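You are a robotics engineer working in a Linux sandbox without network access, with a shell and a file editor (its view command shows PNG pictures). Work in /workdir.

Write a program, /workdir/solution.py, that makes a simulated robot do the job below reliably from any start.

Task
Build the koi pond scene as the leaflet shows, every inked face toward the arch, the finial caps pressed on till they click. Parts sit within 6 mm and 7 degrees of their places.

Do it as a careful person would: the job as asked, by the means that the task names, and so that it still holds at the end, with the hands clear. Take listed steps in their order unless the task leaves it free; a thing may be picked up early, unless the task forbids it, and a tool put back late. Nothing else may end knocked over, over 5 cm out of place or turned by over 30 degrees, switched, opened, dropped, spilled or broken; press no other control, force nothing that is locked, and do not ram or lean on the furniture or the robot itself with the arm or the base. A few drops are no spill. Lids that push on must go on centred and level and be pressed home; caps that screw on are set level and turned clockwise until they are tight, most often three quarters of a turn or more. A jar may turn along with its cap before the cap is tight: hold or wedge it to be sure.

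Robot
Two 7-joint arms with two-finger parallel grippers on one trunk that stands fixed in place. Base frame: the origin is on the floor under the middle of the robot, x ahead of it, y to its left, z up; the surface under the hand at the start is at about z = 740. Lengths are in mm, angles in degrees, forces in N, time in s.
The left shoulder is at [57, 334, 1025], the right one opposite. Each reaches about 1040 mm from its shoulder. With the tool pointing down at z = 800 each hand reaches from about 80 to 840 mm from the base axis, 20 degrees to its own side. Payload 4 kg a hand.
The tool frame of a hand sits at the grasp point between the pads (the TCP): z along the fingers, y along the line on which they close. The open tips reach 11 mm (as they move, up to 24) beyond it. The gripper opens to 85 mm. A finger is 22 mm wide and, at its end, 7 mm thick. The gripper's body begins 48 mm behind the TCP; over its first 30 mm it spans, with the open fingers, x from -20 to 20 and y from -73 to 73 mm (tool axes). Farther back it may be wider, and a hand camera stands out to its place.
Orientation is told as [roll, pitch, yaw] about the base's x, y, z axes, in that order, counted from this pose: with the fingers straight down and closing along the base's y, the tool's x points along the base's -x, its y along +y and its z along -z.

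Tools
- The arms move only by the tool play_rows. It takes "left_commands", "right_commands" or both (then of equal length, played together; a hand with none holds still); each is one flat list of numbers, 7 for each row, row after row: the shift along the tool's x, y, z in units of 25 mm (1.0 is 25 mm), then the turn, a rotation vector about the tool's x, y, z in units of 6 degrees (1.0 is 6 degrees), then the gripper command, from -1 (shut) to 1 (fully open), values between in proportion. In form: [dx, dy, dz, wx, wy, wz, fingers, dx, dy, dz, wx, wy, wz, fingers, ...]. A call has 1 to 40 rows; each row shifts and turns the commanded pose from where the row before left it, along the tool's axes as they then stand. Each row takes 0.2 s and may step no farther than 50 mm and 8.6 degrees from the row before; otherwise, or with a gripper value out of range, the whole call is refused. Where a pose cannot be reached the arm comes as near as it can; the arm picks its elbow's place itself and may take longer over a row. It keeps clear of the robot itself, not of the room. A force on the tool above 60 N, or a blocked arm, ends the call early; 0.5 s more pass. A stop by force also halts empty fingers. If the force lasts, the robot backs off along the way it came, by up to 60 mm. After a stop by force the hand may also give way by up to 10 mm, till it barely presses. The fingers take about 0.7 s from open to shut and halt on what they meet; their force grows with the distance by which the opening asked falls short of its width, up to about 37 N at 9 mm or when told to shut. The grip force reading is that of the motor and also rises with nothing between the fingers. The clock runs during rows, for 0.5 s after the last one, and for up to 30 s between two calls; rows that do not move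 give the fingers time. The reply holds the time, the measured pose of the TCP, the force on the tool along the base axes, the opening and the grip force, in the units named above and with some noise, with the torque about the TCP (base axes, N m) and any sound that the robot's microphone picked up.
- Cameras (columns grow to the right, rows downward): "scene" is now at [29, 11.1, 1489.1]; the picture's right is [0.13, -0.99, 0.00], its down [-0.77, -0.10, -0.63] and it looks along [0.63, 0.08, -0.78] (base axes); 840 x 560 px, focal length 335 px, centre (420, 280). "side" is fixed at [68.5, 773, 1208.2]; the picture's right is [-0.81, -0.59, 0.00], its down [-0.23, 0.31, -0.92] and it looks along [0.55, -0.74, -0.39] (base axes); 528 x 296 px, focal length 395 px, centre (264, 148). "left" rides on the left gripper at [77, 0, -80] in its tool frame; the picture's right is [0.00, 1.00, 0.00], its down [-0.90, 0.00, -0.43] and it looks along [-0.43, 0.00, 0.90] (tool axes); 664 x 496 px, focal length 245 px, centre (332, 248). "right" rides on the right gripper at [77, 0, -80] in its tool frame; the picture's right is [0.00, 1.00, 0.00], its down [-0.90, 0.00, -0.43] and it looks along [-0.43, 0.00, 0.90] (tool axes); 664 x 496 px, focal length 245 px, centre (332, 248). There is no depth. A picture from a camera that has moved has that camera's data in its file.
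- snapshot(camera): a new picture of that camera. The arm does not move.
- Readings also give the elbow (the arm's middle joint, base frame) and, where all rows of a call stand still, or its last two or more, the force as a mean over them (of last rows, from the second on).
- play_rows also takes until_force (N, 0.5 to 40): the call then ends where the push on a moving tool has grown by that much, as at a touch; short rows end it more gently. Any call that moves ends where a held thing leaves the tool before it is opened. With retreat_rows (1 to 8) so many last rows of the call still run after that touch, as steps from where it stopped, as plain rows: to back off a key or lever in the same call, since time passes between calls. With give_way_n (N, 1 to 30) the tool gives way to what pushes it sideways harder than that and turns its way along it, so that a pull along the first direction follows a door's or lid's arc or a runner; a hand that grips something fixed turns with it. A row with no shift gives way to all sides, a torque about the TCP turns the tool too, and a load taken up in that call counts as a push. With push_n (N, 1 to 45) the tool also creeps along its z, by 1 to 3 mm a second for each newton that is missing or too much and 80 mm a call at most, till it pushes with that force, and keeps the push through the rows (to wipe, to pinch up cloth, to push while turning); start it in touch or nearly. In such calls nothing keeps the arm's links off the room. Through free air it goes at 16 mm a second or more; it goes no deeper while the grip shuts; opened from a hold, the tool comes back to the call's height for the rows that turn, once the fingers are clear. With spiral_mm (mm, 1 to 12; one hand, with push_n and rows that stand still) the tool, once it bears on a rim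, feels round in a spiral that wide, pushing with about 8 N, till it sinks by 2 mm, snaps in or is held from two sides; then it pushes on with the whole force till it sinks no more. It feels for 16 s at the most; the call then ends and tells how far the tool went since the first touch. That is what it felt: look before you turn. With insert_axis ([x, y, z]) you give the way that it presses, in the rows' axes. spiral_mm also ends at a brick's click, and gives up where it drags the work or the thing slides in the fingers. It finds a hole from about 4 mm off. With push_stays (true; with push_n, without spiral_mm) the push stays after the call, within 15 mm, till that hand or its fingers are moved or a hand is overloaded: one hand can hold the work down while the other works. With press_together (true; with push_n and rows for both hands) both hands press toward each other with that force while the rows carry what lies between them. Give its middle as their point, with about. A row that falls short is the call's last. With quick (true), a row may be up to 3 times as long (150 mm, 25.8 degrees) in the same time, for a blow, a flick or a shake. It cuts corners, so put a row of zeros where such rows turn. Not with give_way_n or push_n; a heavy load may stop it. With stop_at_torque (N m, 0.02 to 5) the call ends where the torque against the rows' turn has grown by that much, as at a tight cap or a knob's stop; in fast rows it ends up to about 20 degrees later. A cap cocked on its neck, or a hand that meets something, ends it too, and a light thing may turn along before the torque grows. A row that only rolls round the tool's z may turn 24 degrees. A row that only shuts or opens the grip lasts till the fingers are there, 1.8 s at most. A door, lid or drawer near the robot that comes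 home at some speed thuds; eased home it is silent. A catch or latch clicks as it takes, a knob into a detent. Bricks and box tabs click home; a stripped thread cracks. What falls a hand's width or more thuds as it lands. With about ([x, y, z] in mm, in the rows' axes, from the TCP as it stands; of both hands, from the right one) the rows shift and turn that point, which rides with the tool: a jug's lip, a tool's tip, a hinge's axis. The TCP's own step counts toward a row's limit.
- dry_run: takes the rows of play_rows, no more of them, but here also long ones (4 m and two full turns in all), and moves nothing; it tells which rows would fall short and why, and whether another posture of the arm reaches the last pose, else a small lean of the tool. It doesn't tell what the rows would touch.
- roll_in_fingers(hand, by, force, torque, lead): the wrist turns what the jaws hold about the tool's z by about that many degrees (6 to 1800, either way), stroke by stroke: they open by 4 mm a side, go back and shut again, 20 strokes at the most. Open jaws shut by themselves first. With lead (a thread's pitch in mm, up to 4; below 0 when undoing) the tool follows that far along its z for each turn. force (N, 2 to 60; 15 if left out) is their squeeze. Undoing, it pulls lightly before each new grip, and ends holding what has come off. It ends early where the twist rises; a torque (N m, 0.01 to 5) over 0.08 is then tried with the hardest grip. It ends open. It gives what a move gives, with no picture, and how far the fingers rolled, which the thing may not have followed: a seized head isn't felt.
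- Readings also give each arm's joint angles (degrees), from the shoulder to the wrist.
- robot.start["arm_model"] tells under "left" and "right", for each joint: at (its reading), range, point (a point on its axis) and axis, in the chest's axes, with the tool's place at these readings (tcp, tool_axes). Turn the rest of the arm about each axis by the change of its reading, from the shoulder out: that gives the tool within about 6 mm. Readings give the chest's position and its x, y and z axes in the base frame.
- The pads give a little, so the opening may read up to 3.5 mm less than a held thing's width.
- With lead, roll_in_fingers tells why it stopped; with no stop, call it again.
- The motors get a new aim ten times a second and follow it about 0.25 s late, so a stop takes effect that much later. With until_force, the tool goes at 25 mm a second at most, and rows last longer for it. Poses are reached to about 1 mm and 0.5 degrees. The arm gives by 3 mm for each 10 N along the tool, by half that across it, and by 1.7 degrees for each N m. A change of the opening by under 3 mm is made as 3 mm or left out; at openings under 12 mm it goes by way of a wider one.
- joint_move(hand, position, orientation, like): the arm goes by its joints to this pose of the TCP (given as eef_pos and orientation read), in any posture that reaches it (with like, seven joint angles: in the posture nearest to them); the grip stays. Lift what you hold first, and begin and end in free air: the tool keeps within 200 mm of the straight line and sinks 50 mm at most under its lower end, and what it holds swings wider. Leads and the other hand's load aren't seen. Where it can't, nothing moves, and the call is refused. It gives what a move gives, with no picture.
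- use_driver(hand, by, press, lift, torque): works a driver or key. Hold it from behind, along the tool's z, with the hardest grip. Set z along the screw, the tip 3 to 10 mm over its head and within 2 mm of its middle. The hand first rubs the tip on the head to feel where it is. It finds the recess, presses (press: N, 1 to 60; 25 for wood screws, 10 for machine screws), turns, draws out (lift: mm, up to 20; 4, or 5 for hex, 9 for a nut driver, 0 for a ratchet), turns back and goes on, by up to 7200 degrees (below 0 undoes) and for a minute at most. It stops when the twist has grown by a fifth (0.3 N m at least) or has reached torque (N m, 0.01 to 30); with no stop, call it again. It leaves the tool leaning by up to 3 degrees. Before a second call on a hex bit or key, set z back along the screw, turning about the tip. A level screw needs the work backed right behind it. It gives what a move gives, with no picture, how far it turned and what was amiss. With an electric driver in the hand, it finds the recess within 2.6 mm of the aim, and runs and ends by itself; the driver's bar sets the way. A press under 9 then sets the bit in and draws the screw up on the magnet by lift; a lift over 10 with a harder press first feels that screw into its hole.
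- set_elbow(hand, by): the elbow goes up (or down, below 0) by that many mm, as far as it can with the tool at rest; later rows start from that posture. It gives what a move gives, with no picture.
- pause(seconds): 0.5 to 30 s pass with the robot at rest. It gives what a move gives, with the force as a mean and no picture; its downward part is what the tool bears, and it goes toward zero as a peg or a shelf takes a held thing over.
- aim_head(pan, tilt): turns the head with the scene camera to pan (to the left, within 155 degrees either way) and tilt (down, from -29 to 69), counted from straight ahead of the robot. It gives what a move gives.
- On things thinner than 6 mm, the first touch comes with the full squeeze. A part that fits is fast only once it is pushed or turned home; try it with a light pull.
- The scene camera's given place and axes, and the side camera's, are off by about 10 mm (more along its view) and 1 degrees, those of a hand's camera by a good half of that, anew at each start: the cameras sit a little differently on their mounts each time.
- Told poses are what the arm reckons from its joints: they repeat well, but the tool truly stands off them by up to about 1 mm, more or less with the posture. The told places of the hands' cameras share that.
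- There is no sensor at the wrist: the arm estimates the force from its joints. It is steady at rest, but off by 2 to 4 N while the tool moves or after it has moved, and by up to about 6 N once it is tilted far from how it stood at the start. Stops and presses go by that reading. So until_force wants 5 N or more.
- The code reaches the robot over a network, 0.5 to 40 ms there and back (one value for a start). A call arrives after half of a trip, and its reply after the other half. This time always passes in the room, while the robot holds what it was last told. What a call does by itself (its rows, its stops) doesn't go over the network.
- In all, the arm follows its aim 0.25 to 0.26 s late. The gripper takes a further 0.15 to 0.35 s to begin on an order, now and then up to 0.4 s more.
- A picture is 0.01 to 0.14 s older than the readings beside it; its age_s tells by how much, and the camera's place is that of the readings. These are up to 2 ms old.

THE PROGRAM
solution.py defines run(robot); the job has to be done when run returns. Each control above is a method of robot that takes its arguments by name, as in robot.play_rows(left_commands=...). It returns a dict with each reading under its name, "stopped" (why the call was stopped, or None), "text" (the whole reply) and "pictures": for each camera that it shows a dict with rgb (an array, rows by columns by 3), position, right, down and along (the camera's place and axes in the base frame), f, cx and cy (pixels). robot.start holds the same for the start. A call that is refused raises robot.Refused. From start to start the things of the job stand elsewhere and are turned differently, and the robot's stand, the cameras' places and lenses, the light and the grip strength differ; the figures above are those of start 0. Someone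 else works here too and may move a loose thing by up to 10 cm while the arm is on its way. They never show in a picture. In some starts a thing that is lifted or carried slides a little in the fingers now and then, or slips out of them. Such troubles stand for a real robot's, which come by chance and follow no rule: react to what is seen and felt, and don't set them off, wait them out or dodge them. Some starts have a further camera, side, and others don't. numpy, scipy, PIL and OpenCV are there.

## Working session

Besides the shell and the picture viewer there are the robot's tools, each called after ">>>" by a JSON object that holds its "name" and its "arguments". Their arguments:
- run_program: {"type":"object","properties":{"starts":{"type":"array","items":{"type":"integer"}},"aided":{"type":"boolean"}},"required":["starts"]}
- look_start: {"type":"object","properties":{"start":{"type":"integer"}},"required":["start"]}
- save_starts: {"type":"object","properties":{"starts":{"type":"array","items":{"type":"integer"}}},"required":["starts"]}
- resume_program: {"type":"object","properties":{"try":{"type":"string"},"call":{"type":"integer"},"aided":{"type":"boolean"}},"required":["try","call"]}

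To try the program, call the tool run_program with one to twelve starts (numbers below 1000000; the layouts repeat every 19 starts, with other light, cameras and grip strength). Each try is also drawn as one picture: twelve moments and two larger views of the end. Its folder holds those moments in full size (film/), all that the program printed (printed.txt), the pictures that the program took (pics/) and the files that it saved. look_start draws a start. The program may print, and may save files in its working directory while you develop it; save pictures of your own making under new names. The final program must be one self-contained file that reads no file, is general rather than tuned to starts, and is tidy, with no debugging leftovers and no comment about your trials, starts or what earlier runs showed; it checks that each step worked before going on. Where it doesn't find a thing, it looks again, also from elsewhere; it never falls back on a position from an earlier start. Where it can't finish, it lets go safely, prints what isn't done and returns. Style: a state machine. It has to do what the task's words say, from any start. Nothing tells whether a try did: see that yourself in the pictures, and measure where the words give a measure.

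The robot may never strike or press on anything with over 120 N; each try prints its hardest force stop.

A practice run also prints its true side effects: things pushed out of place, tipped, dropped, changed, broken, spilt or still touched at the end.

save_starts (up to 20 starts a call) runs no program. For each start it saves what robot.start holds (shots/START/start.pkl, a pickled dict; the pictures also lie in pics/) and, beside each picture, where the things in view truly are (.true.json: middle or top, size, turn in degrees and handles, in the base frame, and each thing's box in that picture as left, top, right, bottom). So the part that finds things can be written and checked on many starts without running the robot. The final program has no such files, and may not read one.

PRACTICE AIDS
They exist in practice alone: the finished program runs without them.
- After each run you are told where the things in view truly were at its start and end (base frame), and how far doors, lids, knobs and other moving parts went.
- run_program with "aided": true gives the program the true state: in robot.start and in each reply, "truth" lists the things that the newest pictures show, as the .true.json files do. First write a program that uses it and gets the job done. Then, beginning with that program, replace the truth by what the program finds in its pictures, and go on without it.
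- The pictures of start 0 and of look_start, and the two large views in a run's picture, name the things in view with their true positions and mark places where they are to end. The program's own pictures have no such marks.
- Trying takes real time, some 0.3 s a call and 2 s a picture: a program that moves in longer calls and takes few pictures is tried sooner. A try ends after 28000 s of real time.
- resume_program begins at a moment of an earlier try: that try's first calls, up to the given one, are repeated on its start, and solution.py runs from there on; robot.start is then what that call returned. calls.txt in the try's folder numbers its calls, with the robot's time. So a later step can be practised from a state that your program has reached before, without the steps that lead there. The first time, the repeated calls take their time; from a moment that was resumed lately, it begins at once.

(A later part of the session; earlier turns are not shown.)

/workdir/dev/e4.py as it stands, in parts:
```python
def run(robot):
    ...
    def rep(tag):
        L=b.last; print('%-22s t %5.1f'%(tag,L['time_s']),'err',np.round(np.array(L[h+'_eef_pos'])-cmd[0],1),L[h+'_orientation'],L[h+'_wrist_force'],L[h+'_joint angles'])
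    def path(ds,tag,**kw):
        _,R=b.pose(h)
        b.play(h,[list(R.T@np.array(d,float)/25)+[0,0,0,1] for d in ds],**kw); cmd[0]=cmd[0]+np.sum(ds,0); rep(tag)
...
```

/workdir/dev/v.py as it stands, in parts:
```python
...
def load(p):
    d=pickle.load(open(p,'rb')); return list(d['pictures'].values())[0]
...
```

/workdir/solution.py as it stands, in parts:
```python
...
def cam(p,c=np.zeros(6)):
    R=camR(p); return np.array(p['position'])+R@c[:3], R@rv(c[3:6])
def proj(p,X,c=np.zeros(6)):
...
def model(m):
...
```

View /workdir/tmp/a.png

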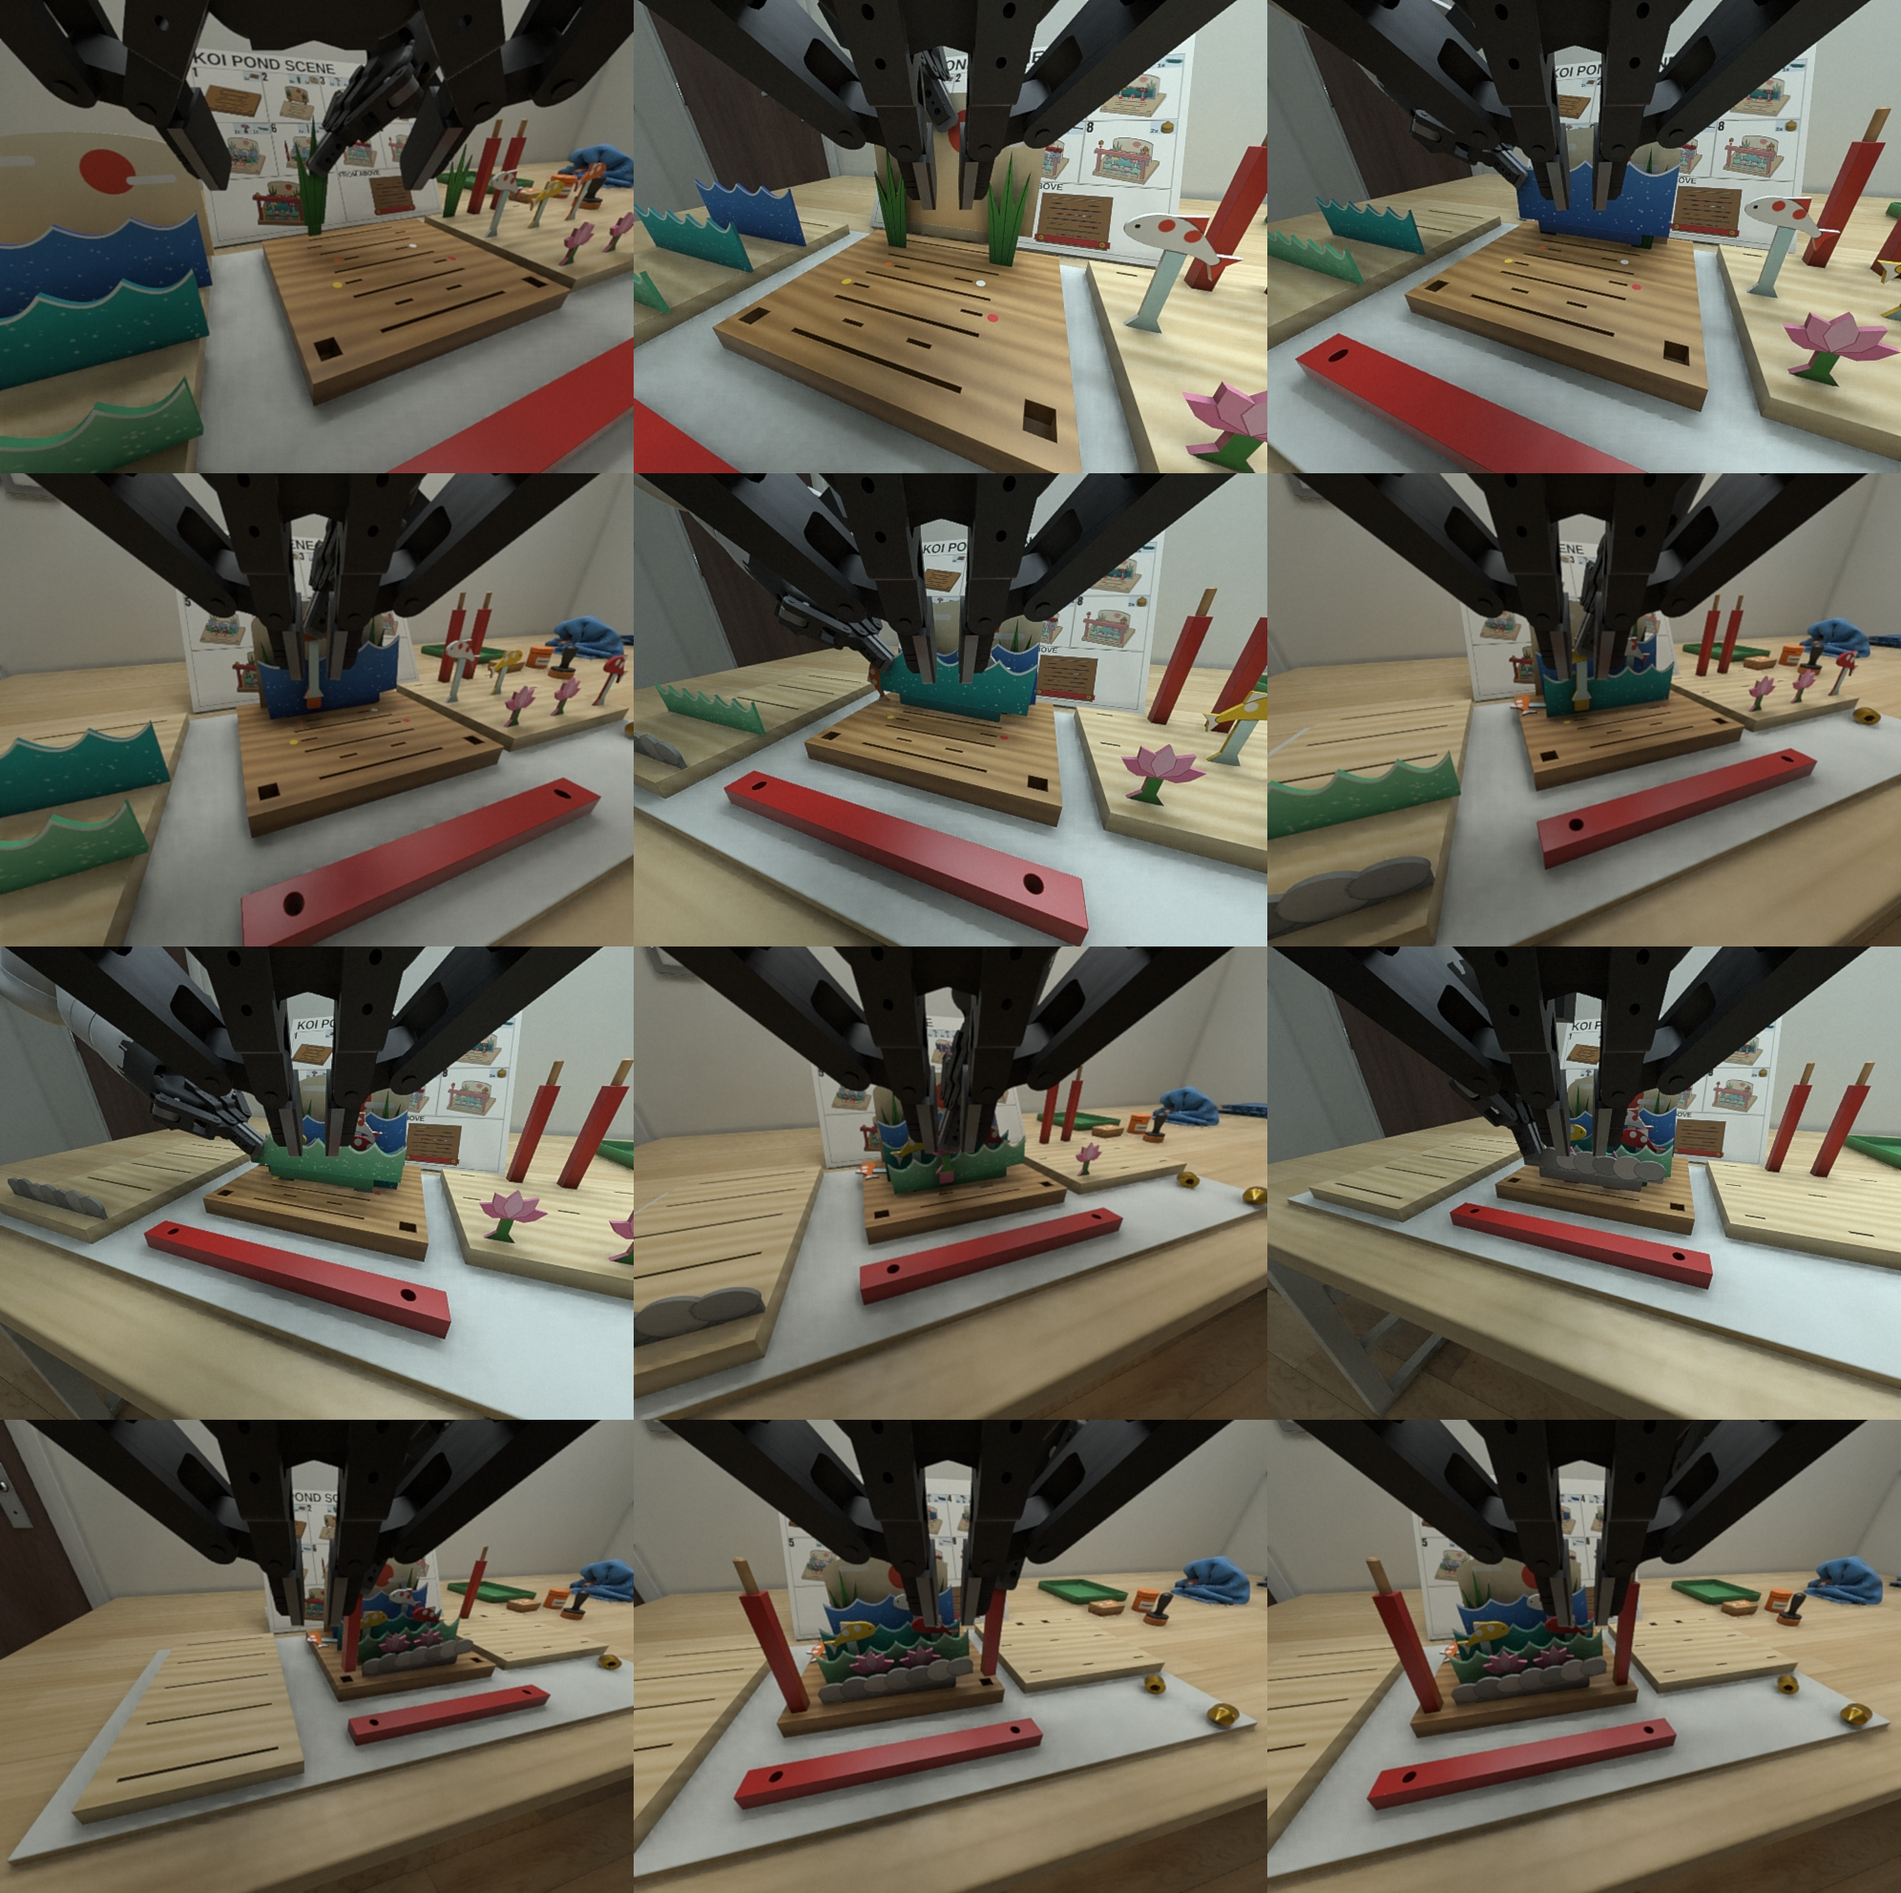

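View /workdir/tmp/b.png

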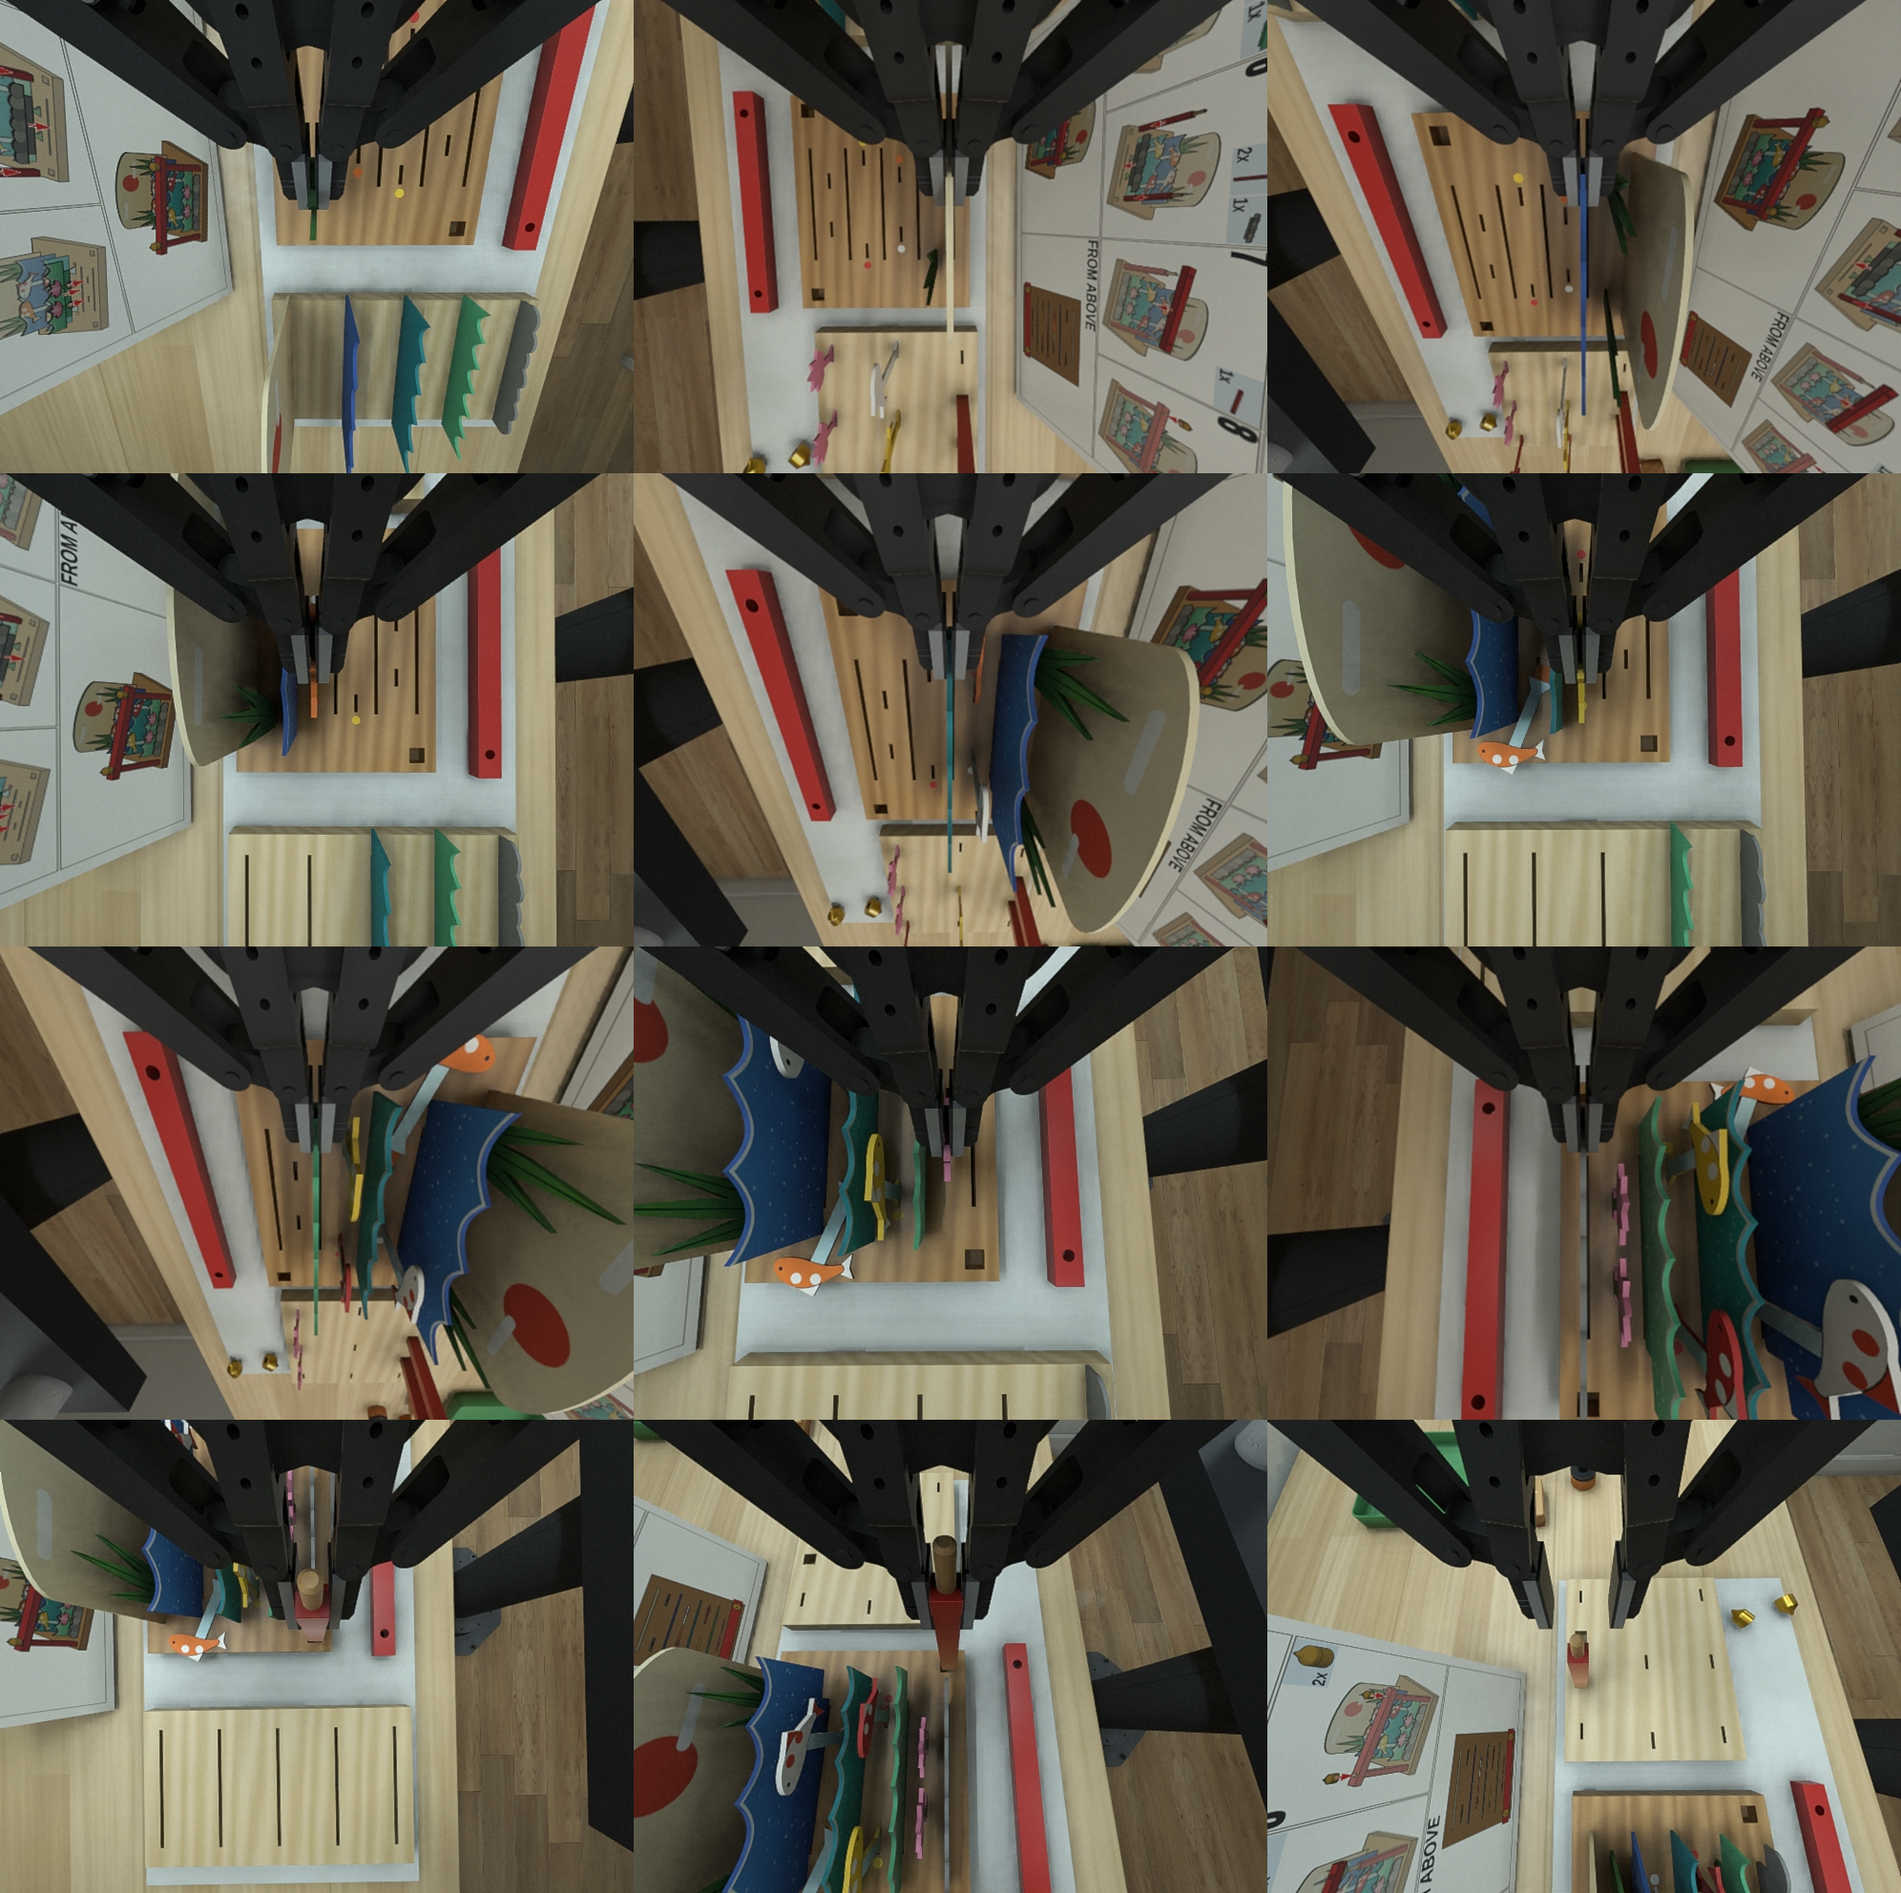

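```bash
mkdir -p /workdir/src; cd /workdir/src; cat > a_geo.py <<'E'
"""Builds the koi pond scene with two arms.

Lengths are in mm, angles in degrees. Poses are 4x4 matrices in the robot's base frame.
One hand carries a part while the camera of the other hand measures how it hangs over its place.
"""
import itertools

import cv2
import numpy as np
from scipy.spatial.transform import Rotation

inv = np.linalg.inv
norm = np.linalg.norm


# ---------------------------------------------------------------- geometry

def turn(v):
    """Rotation matrix (or matrices) of a rotation vector."""
    return Rotation.from_rotvec(np.array(v, float), degrees=True).as_matrix()


def turn_of(R):
    """Rotation vector of a rotation matrix or a pose."""
    return Rotation.from_matrix(R[:3, :3]).as_rotvec(degrees=True)


def frame(p=(0, 0, 0), R=np.eye(3)):
    T = np.eye(4)
    T[:3, :3], T[:3, 3] = R, p
    return T


def twist(v):
    """Pose (or poses) of a shift v[:3] and a rotation vector v[3:]."""
    v = np.asarray(v, float)
    T = np.zeros(v.shape[:-1] + (4, 4))
    T[..., :3, :3], T[..., :3, 3], T[..., 3, 3] = turn(v[..., 3:]), v[..., :3], 1
    return T


def shift(x=0.0, y=0.0, z=0.0):
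    return frame((x, y, z))


def spin(x=0.0, y=0.0, z=0.0):
    return frame(R=turn((x, y, z)))


def put(T, X):
    """Points X as seen from outside the frame (or frames) T."""
    return np.asarray(X, float) @ np.swapaxes(T[..., :3, :3], -1, -2) + (T[..., None, :3, 3] if T.ndim > 2 else T[:3, 3])


def unit(v):
    return v / np.maximum(norm(v, axis=-1, keepdims=True), 1e-9)


def span(low, high, step):
    return np.linspace(low, high, int(round((high - low) / step)) + 1)


def mesh(*axes):
    """All combinations of the values on the axes, one to a row."""
    return np.stack(np.meshgrid(*[np.atleast_1d(a).astype(float) for a in axes], indexing='ij'), -1).reshape(-1, len(axes))


DOWN = frame(R=np.diag([-1.0, 1.0, -1.0]))    # the tool with its fingers straight down


class Trouble(Exception):
    """A step did not work."""


E
cat > c_arm.py <<'E'
# ---------------------------------------------------------------- arms

TIP = 24.0                                    # from the grasp point to the shut fingertips
WRIST = 309.0                                 # from the grasp point back to the wrist's centre
REACH = (275.0, 726.0)                        # usable distances from the shoulder to the wrist's centre
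CAMERA = frame((77, 0, -80), turn((0, -25.3, 0)) @ turn((0, 0, 90)))   # a hand camera in the tool frame


class Arm:
    """One arm: its readings, its calibrated pose and its moves."""

    def __init__(self, rig, name):
        self.rig, self.name = rig, name
        self.side = 1 if name == 'left' else -1
        self.model = rig.robot.start['arm_model'][name]
        self.aim = self.told
        self.width = self.opening

    def read(self, key):
        return np.array(self.rig.state[f'{self.name}_{key}'], float)

    @property
    def opening(self):
        return float(self.read('opening'))

    @property
    def told(self):
        R = Rotation.from_euler('xyz', self.read('orientation'), degrees=True).as_matrix()
        return frame(self.read('eef_pos'), R) @ DOWN

    @property
    def error(self):
        """What turns a told pose into the true one, in the present posture."""
        return self.rig.tracker.arm_error(self)

    @property
    def pose(self):
        return self.error @ self.told

    def joints(self):
        """A point on each joint's axis, and the axes."""
        T = frame(self.rig.state['chest position'], np.array(self.rig.state['chest axes'], float).T)
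        points, axes = [], []
        for point, axis, at, now in zip(self.model['point'], self.model['axis'], self.model['at'], self.read('joint angles')):
            point, axis = np.array(point, float), unit(np.array(axis, float))
            points.append(put(T, point))
            axes.append(T[:3, :3] @ axis)
            T = T @ frame(point, turn(axis * (now - at))) @ frame(-point)
        return np.array(points), np.array(axes)

    def slack(self, T):
        """How far the wrist stays inside its reach at this tool pose."""
        shoulder = put(frame(self.rig.state['chest position']), (57, 334 * self.side, 0))
        distance = norm(put(T, (0, 0, -WRIST)) - shoulder)
        return min(distance - REACH[0], REACH[1] - distance)

    def rows(self, start, targets, step, angle):
        """Rows that lead the tool along straight lines through told poses."""
        rows = []
        for target in targets:
            d, w = target[:3, 3] - start[:3, 3], turn_of(inv(start) @ target)
            n = int(max(1, np.ceil(norm(d) / step), np.ceil(norm(w) / angle)))
            for i in range(n):
                R = start[:3, :3] @ turn(w * i / n)
                rows.append([*(R.T @ d / n / 25), *(w / n / 6), np.clip(self.width / 42.5 - 1, -1, 1)])
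            start = target
        return rows

    def play(self, rows, **options):
        """Plays rows; False if the robot stopped them."""
        for i in range(0, len(rows), 40):
            commands = [float(v) for row in rows[i:i + 40] for v in row]
            reply = self.rig.call('play_rows', **{f'{self.name}_commands': commands}, **options)
            if reply['stopped']:
                self.aim = self.told
                return False
        return True

    def go(self, *targets, step=40.0, angle=8.0, width=None, **options):
        """Moves through true poses; False if the robot stopped on the way."""
        if width is not None:
            self.width = width
        undo = inv(self.error)
        targets = [undo @ T for T in targets]
        rows = self.rows(self.aim, targets, step, angle)
        self.aim = targets[-1]
        done = self.play(rows, **options)
        miss = inv(self.aim) @ self.told
        if not options and (norm(miss[:3, 3]) > 5 or norm(turn_of(miss)) > 2.5):
            self.aim = self.told
            return False
        return done

    def steer(self, target, **options):
        """Like go, but makes up for how far the arm now lags behind its aim."""
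        self.aim = self.told
        return self.go(target, **options)

    def can_go(self, *targets):
        if min(self.slack(T) for T in targets) < 0:
            return False
        rows = self.rows(self.aim, targets, 1000, 45)
        try:
            reply = self.rig.robot.dry_run(**{f'{self.name}_commands': [float(v) for row in rows for v in row]})
        except self.rig.robot.Refused:
            return False
        return 'fall short' not in reply['text']

    def grip(self, width):
        self.width = width
        self.play(self.rows(self.aim, [self.aim] * 2, 1, 1))

    def look(self):
        """A picture from this hand, which also refines the calibration and the base's place."""
        view = self.rig.picture(self.name)
        self.rig.tracker.update(self, view)
        return view


class Rig:
    """The robot with its latest readings."""

    def __init__(self, robot):
        self.robot, self.state = robot, robot.start
        self.left, self.right = Arm(self, 'left'), Arm(self, 'right')
        self.tracker = Tracker()
        self.clicks = 0

    def call(self, tool, **arguments):
        self.state = getattr(self.robot, tool)(**arguments)
        self.clicks += 'click' in self.state['text'].lower()
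        return self.state

    def picture(self, camera):
        return View(self.robot.snapshot(camera=camera)['pictures'][camera])

    def other(self, arm):
        return self.right if arm is self.left else self.left


def looking(point, distance, elevation, azimuth):
    """The tool pose at which the hand camera faces a point; at azimuth 0 it looks along x."""
    level = frame(R=np.array([[0, 0, 1], [1, 0, 0], [0, 1, 0]], float))
    return frame(point) @ spin(z=azimuth) @ spin(y=elevation) @ shift(-distance) @ level @ inv(CAMERA)


E
cat > b_vis.py <<'E'
# ---------------------------------------------------------------- pictures

class View:
    """A picture with its camera's pose."""

    def __init__(self, picture):
        u, _, vt = np.linalg.svd(np.array([picture['right'], picture['down'], picture['along']], float).T)
        self.told = self.pose = frame(picture['position'], u @ vt)
        self.rgb = np.asarray(picture['rgb'], np.float32)
        self.f, self.centre = picture['f'], np.array([picture['cx'], picture['cy']]) - 0.5
        self.white = np.ones(3)

    @property
    def eye(self):
        return self.pose[:3, 3]

    def project(self, X, pose=None):
        q = put(inv(self.pose if pose is None else pose), X)
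        return self.centre + self.f * q[..., :2] / np.maximum(q[..., 2:], 1.0)

    def inside(self, pixels, margin=3):
        return ((pixels > margin) & (pixels < np.array(self.rgb.shape[1::-1]) - 1 - margin)).all(-1)

    def pick(self, pixels, image=None, method=cv2.INTER_LINEAR):
        """The image's values at a two-dimensional array of pixels."""
        return cv2.remap(self.rgb if image is None else image, np.clip(pixels, -9, 9999).astype(np.float32), None, method)

    def edges(self, X, along, outward, reach, channel=None):
        """Looks for an edge up to `reach` pixels to either side of each point.

        `channel` weighs the colours so that they rise outward; without it any change of colour counts.
        Gives the pixels, the outward directions in the picture, the edges' offsets and their strengths.
        """
        pixels = self.project(X)
        t = unit(self.project(X + 0.1 * along) - pixels)
        n = t[:, ::-1] * (1, -1)
        n *= np.where(((self.project(X + 0.1 * outward) - pixels) * n).sum(1) < 0, -1, 1)[:, None]
        steps = span(-reach - 0.75, reach + 0.75, 0.25)
        line = pixels[:, None] + steps[None, :, None] * n[:, None]
        profile = np.mean([self.pick(line + k * t[:, None], method=cv2.INTER_CUBIC) for k in (-0.6, 0, 0.6)], 0)
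        slope = profile[:, 4:] - profile[:, :-4]
        slope = norm(slope, axis=2) if channel is None else (slope * channel[:, None]).sum(2)
        peaks = (slope[:, 1:-1] >= slope[:, :-2]) & (slope[:, 1:-1] >= slope[:, 2:])
        i = np.argmax(np.where(peaks, slope[:, 1:-1], 0) * np.exp(-0.5 * (steps[3:-3] / reach) ** 2), 1)
        k = np.arange(len(i))
        before, top, after = slope[k, i], slope[k, i + 1], slope[k, i + 2]
        offset = steps[i + 3] + 0.125 * np.clip((before - after) / np.minimum(before - 2 * top + after, -1e-6), -1, 1)
        return pixels, n, offset, top * peaks[k, i] * self.inside(pixels, reach + 2)


def robust_fit(residuals, start, information, mean, rounds=4):
    """Least squares with a Gaussian prior that sets outliers aside; gives the answer and its information."""
    x = np.array(start, float)
    r = residuals(x)
    J = np.stack([(residuals(x + 0.01 * e) - r) / 0.01 for e in np.eye(len(x))], 1)
    for k in range(rounds + 1):
        weight = 1 / (1 + (r / (1.0 if k > 1 else 3.0)) ** 2)
        H = information + J.T @ (J * weight[:, None])
        x -= np.linalg.solve(H, J.T @ (weight * r) + information @ (x - mean))
        r = residuals(x)
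    return x, H


# ---------------------------------------------------------------- the base and the calibration

PITCH = 19.0                                  # between the rows of slots; row 0 is at the back
BASE_SIZE = np.array([188.0, 230.0, 19.0])
SOCKETS = [(-76.0, 99.0), (-76.0, -99.0)]
HOLES = ([((4 - row) * PITCH, 0.0, 3.7, 121.2) for row in range(0, 9, 2)]
         + [((4 - row) * PITCH, s * y, 3.7, 17.2) for row, y in ((1, 60), (3, 32), (5, 50), (7, 26)) for s in (1, -1)]
         + [(x, y, 14.8, 14.8) for x, y in SOCKETS])


def hole_edges():
    """Points on the rims of the base's holes, in facing pairs, with their outward directions and their holes."""
    rows = []
    for k, (x, y, dx, dy) in enumerate(HOLES):
        for t in span(-0.5, 0.5, 1 / max(4, dy // 9))[1:-1]:
            rows += [(x + s * dx / 2, y + t * dy, 0, s, 0, 0, k) for s in (1, -1)]
        for t in (-0.25, 0, 0.25) if dx > 10 else (0, 0):
            rows += [(x + t * dx, y + s * dy / 2, 0, 0, s, 0, k) for s in (1, -1)]
    rows = np.array(rows, float)
    return rows[:, :3], rows[:, 3:6], rows[:, 6].astype(int)


def border_edges():
    """Points on the border of the base's top, with their outward directions."""
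    N = np.repeat([[1.0, 0, 0], [-1, 0, 0], [0, 1, 0], [0, -1, 0]], 14, 0)
    t = np.tile(span(-0.92, 0.92, 1.84 / 13), 4)[:, None]
    return (N + t * np.cross(N, (0, 0, 1))) * BASE_SIZE / 2, N


def find_base(view, top):
    """The base's rough pose from its pattern of slots, or None; `top` is about the height of its top."""
    best, scale = (0.4, None), 2.0
    grey = np.log(view.rgb[..., 0] + 10)
    slots = np.clip(cv2.morphologyEx(grey, cv2.MORPH_BLACKHAT, np.ones((9, 9), np.uint8)), 0, 0.8)
    pattern = np.zeros((1200, 1200), np.float32)
    for x, y, dx, dy in HOLES:
        cv2.rectangle(pattern, np.int32(4 * np.array([y - dy / 2, x - dx / 2]) + 600), np.int32(4 * np.array([y + dy / 2, x + dx / 2]) + 599), 1.0, -1)
    pattern = cv2.GaussianBlur(cv2.resize(pattern, (150, 150), interpolation=cv2.INTER_AREA), (0, 0), 0.8)
    xs, ys = span(200, 1000, scale), span(-500, 500, scale)
    for z in top + span(-30, 30, 10):
        floor = cv2.GaussianBlur(view.pick(view.project(mesh(xs, ys, z)).reshape(len(xs), len(ys), 2), slots), (0, 0), 0.6)
        for yaw in span(-24, 24, 2):
            turned = cv2.warpAffine(pattern, cv2.getRotationMatrix2D((74.5, 74.5), -yaw, 1), (150, 150))[22:128, 15:135]
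            _, score, _, (j, i) = cv2.minMaxLoc(cv2.matchTemplate(floor, turned, cv2.TM_CCOEFF_NORMED))
            if score > best[0]:
                best = score, np.array([xs[i] + 52.5 * scale, ys[j] + 59.5 * scale, z, yaw])
    return best[1]


class Tracker:
    """A Kalman filter for the base's place and for what is amiss in the told poses.

    For each arm it holds the camera's error on its mount, the offsets of the seven joints, and
    a small remainder that lasts only while the arm stays near its posture.
    """
    MOUNT, JOINTS, REMAINDER = np.arange(6), np.arange(6, 13), np.arange(13, 19)
    BASE = np.arange(38, 42)
    SPREAD = np.array([4.0] * 3 + [0.6] * 3 + [0.12] * 7 + [0.25] * 3 + [0.04] * 3)

    def __init__(self):
        self.x = np.zeros(42)
        self.P = np.diag(np.r_[self.SPREAD, self.SPREAD, np.ones(4)] ** 2)
        self.postures = {}
        self.placed = False
        self.filled = set()                   # holes that hold a part
        self.hides = lambda view, X: np.zeros(len(X), bool)
        self.support = 0                      # how many edges agreed in the last picture

    @staticmethod
    def base_at(v):
        return shift(*v[:3]) @ spin(z=v[3])

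    @property
    def base(self):
        return self.base_at(self.x[self.BASE])

    def place_base(self, v):
        self.x[self.BASE], self.placed = v, True
        self.P[self.BASE, :] = self.P[:, self.BASE] = 0
        self.loosen(8.0, 2.0)
        self.P[40, 40] = 10.0 ** 2

    def loosen(self, distance, angle):
        """The base may have slid."""
        self.P[self.BASE, self.BASE] += np.array([distance, distance, 0, angle]) ** 2

    def follow(self, arm):
        """Lets the remainder fade as the arm changes its posture; gives the arm's place in the state."""
        first, q = 19 * (arm.side < 0), arm.read('joint angles')
        keep = np.exp(-(norm(q - self.postures.setdefault(arm.name, q)) / 40) ** 2)
        if keep < 0.9:
            i = first + self.REMAINDER
            self.x[i] *= keep
            self.P[i, :] *= keep
            self.P[:, i] *= keep
            self.P[i, i] += (1 - keep ** 2) * self.SPREAD[self.REMAINDER] ** 2
            self.postures[arm.name] = q
        return first

    def error_of(self, v, joints, tcp):
        points, axes = joints
        offsets, remainder = v[self.JOINTS], v[self.REMAINDER]
        d = np.radians(offsets) @ np.cross(axes, tcp - points) + remainder[:3]
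        return frame(tcp + d, turn(offsets @ axes + remainder[3:])) @ frame(-tcp)

    def arm_error(self, arm):
        first = self.follow(arm)
        return self.error_of(self.x[first:first + 19], arm.joints(), arm.read('eef_pos'))

    def measure(self, view, base, reach):
        """The base's edges in a picture: points in the base's frame, their pixels and their directions there."""
        X, N, hole = hole_edges()
        border, out = border_edges()
        facing = ((put(inv(base), view.eye) - border) * out).sum(1) > 0
        border[facing, 2] = -BASE_SIZE[2]
        channel = np.vstack([np.tile([0.7, 0.3, 0], (len(X), 1)), np.tile([-1.0, 0, 1], (len(border), 1))])
        m, X, N = len(X), np.vstack([X, border]), np.vstack([N, out]) @ base[:3, :3].T
        pixels, n, offset, strength = view.edges(put(base, X), np.cross(N, (0, 0, 1)), N, reach, channel)
        beside = view.pick((pixels + (offset + np.r_[np.full(m, 2.0), np.full(len(X) - m, -2.5)])[:, None] * n)[None])[0]
        good = (strength > 0.09 * beside[:, 0] + 2) & (beside[:, 0] > 1.15 * beside[:, 2] + 5) & ~self.hides(view, put(base, X))
        good[:m] &= ~np.isin(hole, list(self.filled))
        good[:m] = np.repeat(good[:m].reshape(-1, 2).all(1), 2)
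        offset[:m] -= np.repeat(offset[:m].reshape(-1, 2).mean(1), 2)
        return X[good], (pixels + offset[:, None] * n)[good], n[good]

    def update(self, arm, view):
        """Fits the base in a picture and sets the picture's true pose."""
        first = self.follow(arm)
        joints, tcp = arm.joints(), arm.read('eef_pos')

        def camera(x):
            v = x[first:first + 19]
            return self.error_of(v, joints, tcp) @ view.told @ twist(v[self.MOUNT])

        def corners(x):
            return view.project(put(self.base_at(x[self.BASE]), mesh((-60, 60), (-60, 60), 0)), camera(x)).ravel()

        view.pose, self.support = camera(self.x), 0
        if not self.placed:
            return
        J = np.stack([(corners(self.x + 0.01 * e) - corners(self.x)) / 0.01 for e in np.eye(42)], 1)
        doubt = np.sqrt(np.diag(J @ self.P @ J.T).max())
        x, information = self.x, inv(self.P)
        for reach in [r for r in (9, 6, 4) if r < 3 * doubt] + [3, 2, 1.5]:
            X, pixels, n = self.measure(view, self.base_at(x[self.BASE]), reach)
            if len(X) < 12:
                view.pose = camera(self.x)
                return

            def residuals(x):
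                return ((view.project(put(self.base_at(x[self.BASE]), X), camera(x)) - pixels) * n).sum(1) / (0.2 * reach)
            x, H = robust_fit(residuals, x, information, self.x)
            view.pose = camera(x)
        self.x, self.P = x, inv(H)
        self.misfit = np.abs(residuals(x))
        self.support = int((self.misfit < 1.5).sum())


E
cat > ../dev/rec.py <<'E'


# ---- development recorder
import pickle as _pk, time as _tm
np.set_printoptions(precision=2, suppress=True, linewidth=200)
class Rec:
    def __init__(s, robot):
        s.r = robot; s.start = robot.start; s.Refused = robot.Refused; s.f = open('log.pkl', 'wb'); s.n = 0; s.t = 0
        _pk.dump(('start', {}, {k: v for k, v in robot.start.items() if k != 'pictures'}), s.f)
    def __getattr__(s, name):
        def f(**kw):
            try: r = getattr(s.r, name)(**kw)
            except s.r.Refused as e:
                _pk.dump((name, kw, str(e)), s.f); raise
            s.t = r.get('time_s', s.t); q = dict(r)
            if name == 'snapshot':
                s.n += 1
                q['pictures'] = {c: {**p, 'rgb': cv2.imencode('.png', np.asarray(p['rgb']))[1]} for c, p in r['pictures'].items()}
            _pk.dump((name, kw, q), s.f); s.f.flush()
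            return r
        return f
E
cat > ../dev/e7.py <<'E'
def run(robot):
    rig=Rig(Rec(robot)); L,R=rig.left,rig.right; tr=rig.tracker
    def park(a): return a.go(shift(380,300*a.side,1060)@spin(y=-15)@DOWN,width=85)
    def rep(a,tag):
        print(tag,a.name,'t',rig.state['time_s'],tr.support,round(float(np.median(tr.misfit))*.3,2),tr.x[38:],'err',put(a.error,a.told[:3,3])-a.told[:3,3],'rem',tr.x[19*(a.side<0)+13:][:6],a.read('joint angles').round())
    print(park(L),park(R))
    print(R.go(looking((560,0,760),430,65,0)))
    v=rig.picture('right'); b=find_base(v,765); print(b); tr.place_base(b); tr.update(R,v); rep(R,'find')
    for a in (R,L):
        s=a.side
        for d,e,az in ((260,65,0),(230,30,-20*s),(200,45,-60*s),(190,75,-90*s),(170,100,90*s),(190,65,90*s),(190,75,45*s),(250,35,15*s)):
            T=looking(tr.base[:3,3],d,e,az) if az!=-90*s else looking(tr.base[:3,3],d,e,-75*s)
            if abs(az)==90 and az*s>0: T=shift(*tr.base[:3,3])@shift(0,s*(40 if e==100 else 0),130)@spin(x=-s*(50 if e==100 else 15))@spin(z=90*s)@DOWN
            if not a.can_go(T): print('cannot',d,e,az,a.slack(T)); continue
            ok=a.go(T); a.look(); rep(a,'%s %s'%(ok,(d,e,az)))
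        B=tr.base
        for p,d,e in ([((-65,-210,20),150,20),((-65,-300,20),150,20),((10,-200,45),190,25),((10,-300,45),190,25),((85,-200,60),230,35),((85,-310,60),230,35),((10,-250,30),330,50)] if a is R else
                      [((-155,255,0),170,25),((-95,255,10),200,35),((-35,255,20),210,35),((25,255,30),210,35),((85,255,60),230,30),((-35,255,30),330,50)]):
            T=looking(put(B,p),d,e,0)
            if not a.can_go(T): print('cannot',p); continue
            ok=a.go(T); a.look(); rep(a,'%s %s'%(ok,p))
        park(a)
    print(tr.x[:19],tr.x[19:38]); print(np.sqrt(np.diag(tr.P)))
E
cd ..; cat src/a_geo.py src/b_vis.py src/c_arm.py dev/rec.py dev/e7.py > solution.py; cd dev; python - <<'E'
import sys; sys.path.insert(0,'..')
from solution import *
import pickle
print(CAMERA)
for s in range(19):
    st=pickle.load(open(f'../shots/{s}/start.pkl','rb'))
    t=_t=__import__('time').time()
    print(s,[find_base(View(st['pictures'][c]),765) for c in ('left','right')],round(__import__('time').time()-t,1))
print(looking((560,0,760),430,65,0))
E
```

```text
[[  0.    -0.9   -0.43  77.  ]
 [  1.     0.     0.     0.  ]
 [  0.    -0.43   0.9  -80.  ]
 [  0.     0.     0.     1.  ]]
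0 [array([ 305., -381.,  755.,   -8.]), array([337., 381., 775., -22.])] 1.0
1 [array([561.,  41., 765.,   2.]), array([321., 349., 735., -20.])] 1.1
2 [array([617.,   3., 765.,   0.]), array([331., 377., 735.,   2.])] 0.8
3 [array([625., 149., 755.,   0.]), array([617., 159., 765.,   0.])] 0.8
4 [array([523.,  -3., 765.,   0.]), array([489., 275., 735., -24.])] 0.8
5 [array([565.,  -7., 775.,   0.]), array([561.,   1., 775.,   0.])] 1.0
6 [array([619.,  -3., 765.,   0.]), array([333., 351., 735., -14.])] 1.2
7 [array([ 311., -369.,  735.,  -16.]), array([429., 361., 735., -22.])] 0.9
8 [array([561.,  99., 765.,   0.]), array([573., 105., 755.,   0.])] 0.8
9 [array([669.,  61., 765.,   0.]), array([459., 227., 735., -22.])] 0.8
10 [array([659.,   7., 775.,   0.]), array([323., 349., 765.,   6.])] 0.8
11 [array([ 461., -363.,  735.,  -24.]), array([339., 381., 735., -20.])] 0.9
12 [array([ 319., -329.,  735.,  -22.]), array([319., 365., 735., -14.])] 0.8
13 [array([ 373., -369.,  735.,  -24.]), array([559., 105., 765.,   0.])] 0.9
14 [array([515.,  97., 765.,   0.]), array([355., 377., 735., -22.])] 1.1
15 [array([ 401., -369.,  735.,  -24.]), array([307., 371., 765.,  -6.])] 0.8
16 [array([ 309., -373.,  755.,   22.]), array([571., 101., 765.,   0.])] 0.8
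17 [array([513., -53., 765.,   0.]), array([319., 153., 735., -24.])] 0.8
18 [array([ 317., -373.,  765.,   10.]), array([615., 153., 765.,   0.])] 0.9
[[  -1.      0.     -0.01  454.85]
 [   0.      1.      0.     -0.  ]
 [   0.01    0.     -1.   1069.31]
 [   0.      0.      0.      1.  ]]
```

```bash
cd /workdir; python - <<'E'
s=open('src/b_vis.py').read()
s=s.replace("""    grey = np.log(view.rgb[..., 0] + 10)
    slots = np.clip(cv2.morphologyEx(grey, cv2.MORPH_BLACKHAT, np.ones((9, 9), np.uint8)), 0, 0.8)
""","""    filled = cv2.morphologyEx(view.rgb, cv2.MORPH_CLOSE, np.ones((9, 9), np.uint8))
    wood = (filled[..., 0] > 1.3 * filled[..., 2] + 10) & (filled[..., 1] > 0.55 * filled[..., 0])
    slots = np.clip(np.log((filled[..., 0] + 10) / (view.rgb[..., 0] + 10)) - 0.1, 0, 0.5) * wood
""")
s=s.replace("""        for yaw in span(-24, 24, 2):""","""        floor += 0.03 * (np.indices(floor.shape).sum(0) % 2).astype(np.float32)   # so that bare ground scores low
        for yaw in span(-24, 24, 2):""")
s=s.replace("    return best[1]\n","    return best\n")
open('/tmp/b_vis.py','w').write(s)
open('src/b_vis.py','w').write(s.replace("    return best\n","    return best[1]\n"))
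E
cat src/a_geo.py /tmp/b_vis.py src/c_arm.py dev/rec.py > tmp/t.py; cd tmp; python - <<'E'
from t import *
import pickle
for s in range(19):
    st=pickle.load(open(f'../shots/{s}/start.pkl','rb'))
    print(s,[find_base(View(st['pictures'][c]),765) for c in ('left','right','scene')])
E
```

```text
0 [(0.8082231879234314, array([619.,  95., 765.,   0.])), (0.8229808807373047, array([613.,  99., 765.,   0.])), (0.6942630410194397, array([623.,  91., 765.,   0.]))]
1 [(0.8449143171310425, array([561.,  41., 765.,   2.])), (0.7683431506156921, array([573.,  57., 755.,   0.])), (0.7492644786834717, array([577.,  51., 755.,   0.]))]
2 [(0.7630378603935242, array([617.,   3., 765.,   0.])), (0.8339552879333496, array([617.,   5., 755.,   0.])), (0.8202680945396423, array([601.,  27., 745.,   0.]))]
3 [(0.7744052410125732, array([625., 149., 755.,   0.])), (0.6537811756134033, array([617., 159., 765.,   0.])), (0.6350106000900269, array([603., 139., 765.,   0.]))]
4 [(0.8307850360870361, array([519.,   1., 775.,   0.])), (0.8177593946456909, array([509.,   1., 765.,   0.])), (0.8716075420379639, array([495.,  11., 745.,   0.]))]
5 [(0.8776913285255432, array([565.,  -7., 775.,   0.])), (0.7735404372215271, array([561.,   1., 775.,   0.])), (0.887054979801178, array([555.,  15., 785.,   0.]))]
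6 [(0.8185214996337891, array([619.,  -5., 765.,   0.])), (0.8292313814163208, array([625.,  -3., 755.,   0.])), (0.8265629410743713, array([611.,  -3., 785.,   0.]))]
7 [(0.8691713809967041, array([613.,   3., 775.,   0.])), (0.8373842835426331, array([619.,  -1., 755.,   0.])), (0.8969116806983948, array([623., -17., 785.,  -2.]))]
8 [(0.8747889399528503, array([561.,  99., 765.,   0.])), (0.7171770930290222, array([573., 103., 755.,   0.])), (0.8513596057891846, array([569.,  95., 765.,   0.]))]
9 [(0.7313041090965271, array([669.,  61., 765.,   0.])), (0.5962412357330322, array([663.,  71., 765.,   0.])), (0.4379875659942627, array([667.,  59., 745.,   0.]))]
10 [(0.7769891619682312, array([659.,   7., 775.,   0.])), (0.6941130757331848, array([671.,   7., 755.,   0.])), (0.6452620625495911, array([687.,  -1., 745.,   2.]))]
11 [(0.8665117025375366, array([515., 103., 775.,   0.])), (0.8323872685432434, array([517., 103., 775.,   0.])), (0.8954957127571106, array([537.,  93., 755.,   0.]))]
12 [(0.8160853981971741, array([463.,  55., 775.,   0.])), (0.8042576909065247, array([459.,  61., 765.,   0.])), (0.6173591613769531, array([471.,  43., 775.,   0.]))]
13 [(0.895034670829773, array([567.,  99., 775.,   0.])), (0.7930436730384827, array([559., 105., 765.,   0.])), (0.8837735652923584, array([567.,  93., 755.,   0.]))]
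14 [(0.8304029703140259, array([515.,  97., 765.,   0.])), (0.8389080166816711, array([515., 103., 765.,   0.])), (0.8173473477363586, array([529., 103., 745.,   0.]))]
15 [(0.8204264640808105, array([573., 149., 755.,   0.])), (0.8443018198013306, array([569., 161., 755.,   0.])), (0.7230708003044128, array([567., 145., 765.,   0.]))]
16 [(0.8587510585784912, array([561.,  99., 775.,   0.])), (0.7814479470252991, array([567.,  93., 775.,   0.])), (0.8191611766815186, array([577., 107., 735.,   0.]))]
17 [(0.8127861022949219, array([513., -53., 765.,   0.])), (0.8059552907943726, array([511., -49., 775.,   0.])), (0.6543887853622437, array([503., -49., 785.,   0.]))]
18 [(0.9080883860588074, array([613., 147., 775.,   0.])), (0.7164874076843262, array([615., 153., 765.,   0.])), (0.8519829511642456, array([627., 147., 785.,   0.]))]
```

```bash
cd /workdir; sed -i 's/best, scale = (0.4, None), 2.0/best, scale = (0.55, None), 2.0/' src/b_vis.py; cat src/a_geo.py src/b_vis.py src/c_arm.py dev/rec.py dev/e7.py > solution.py
```

```text
(no output)
```

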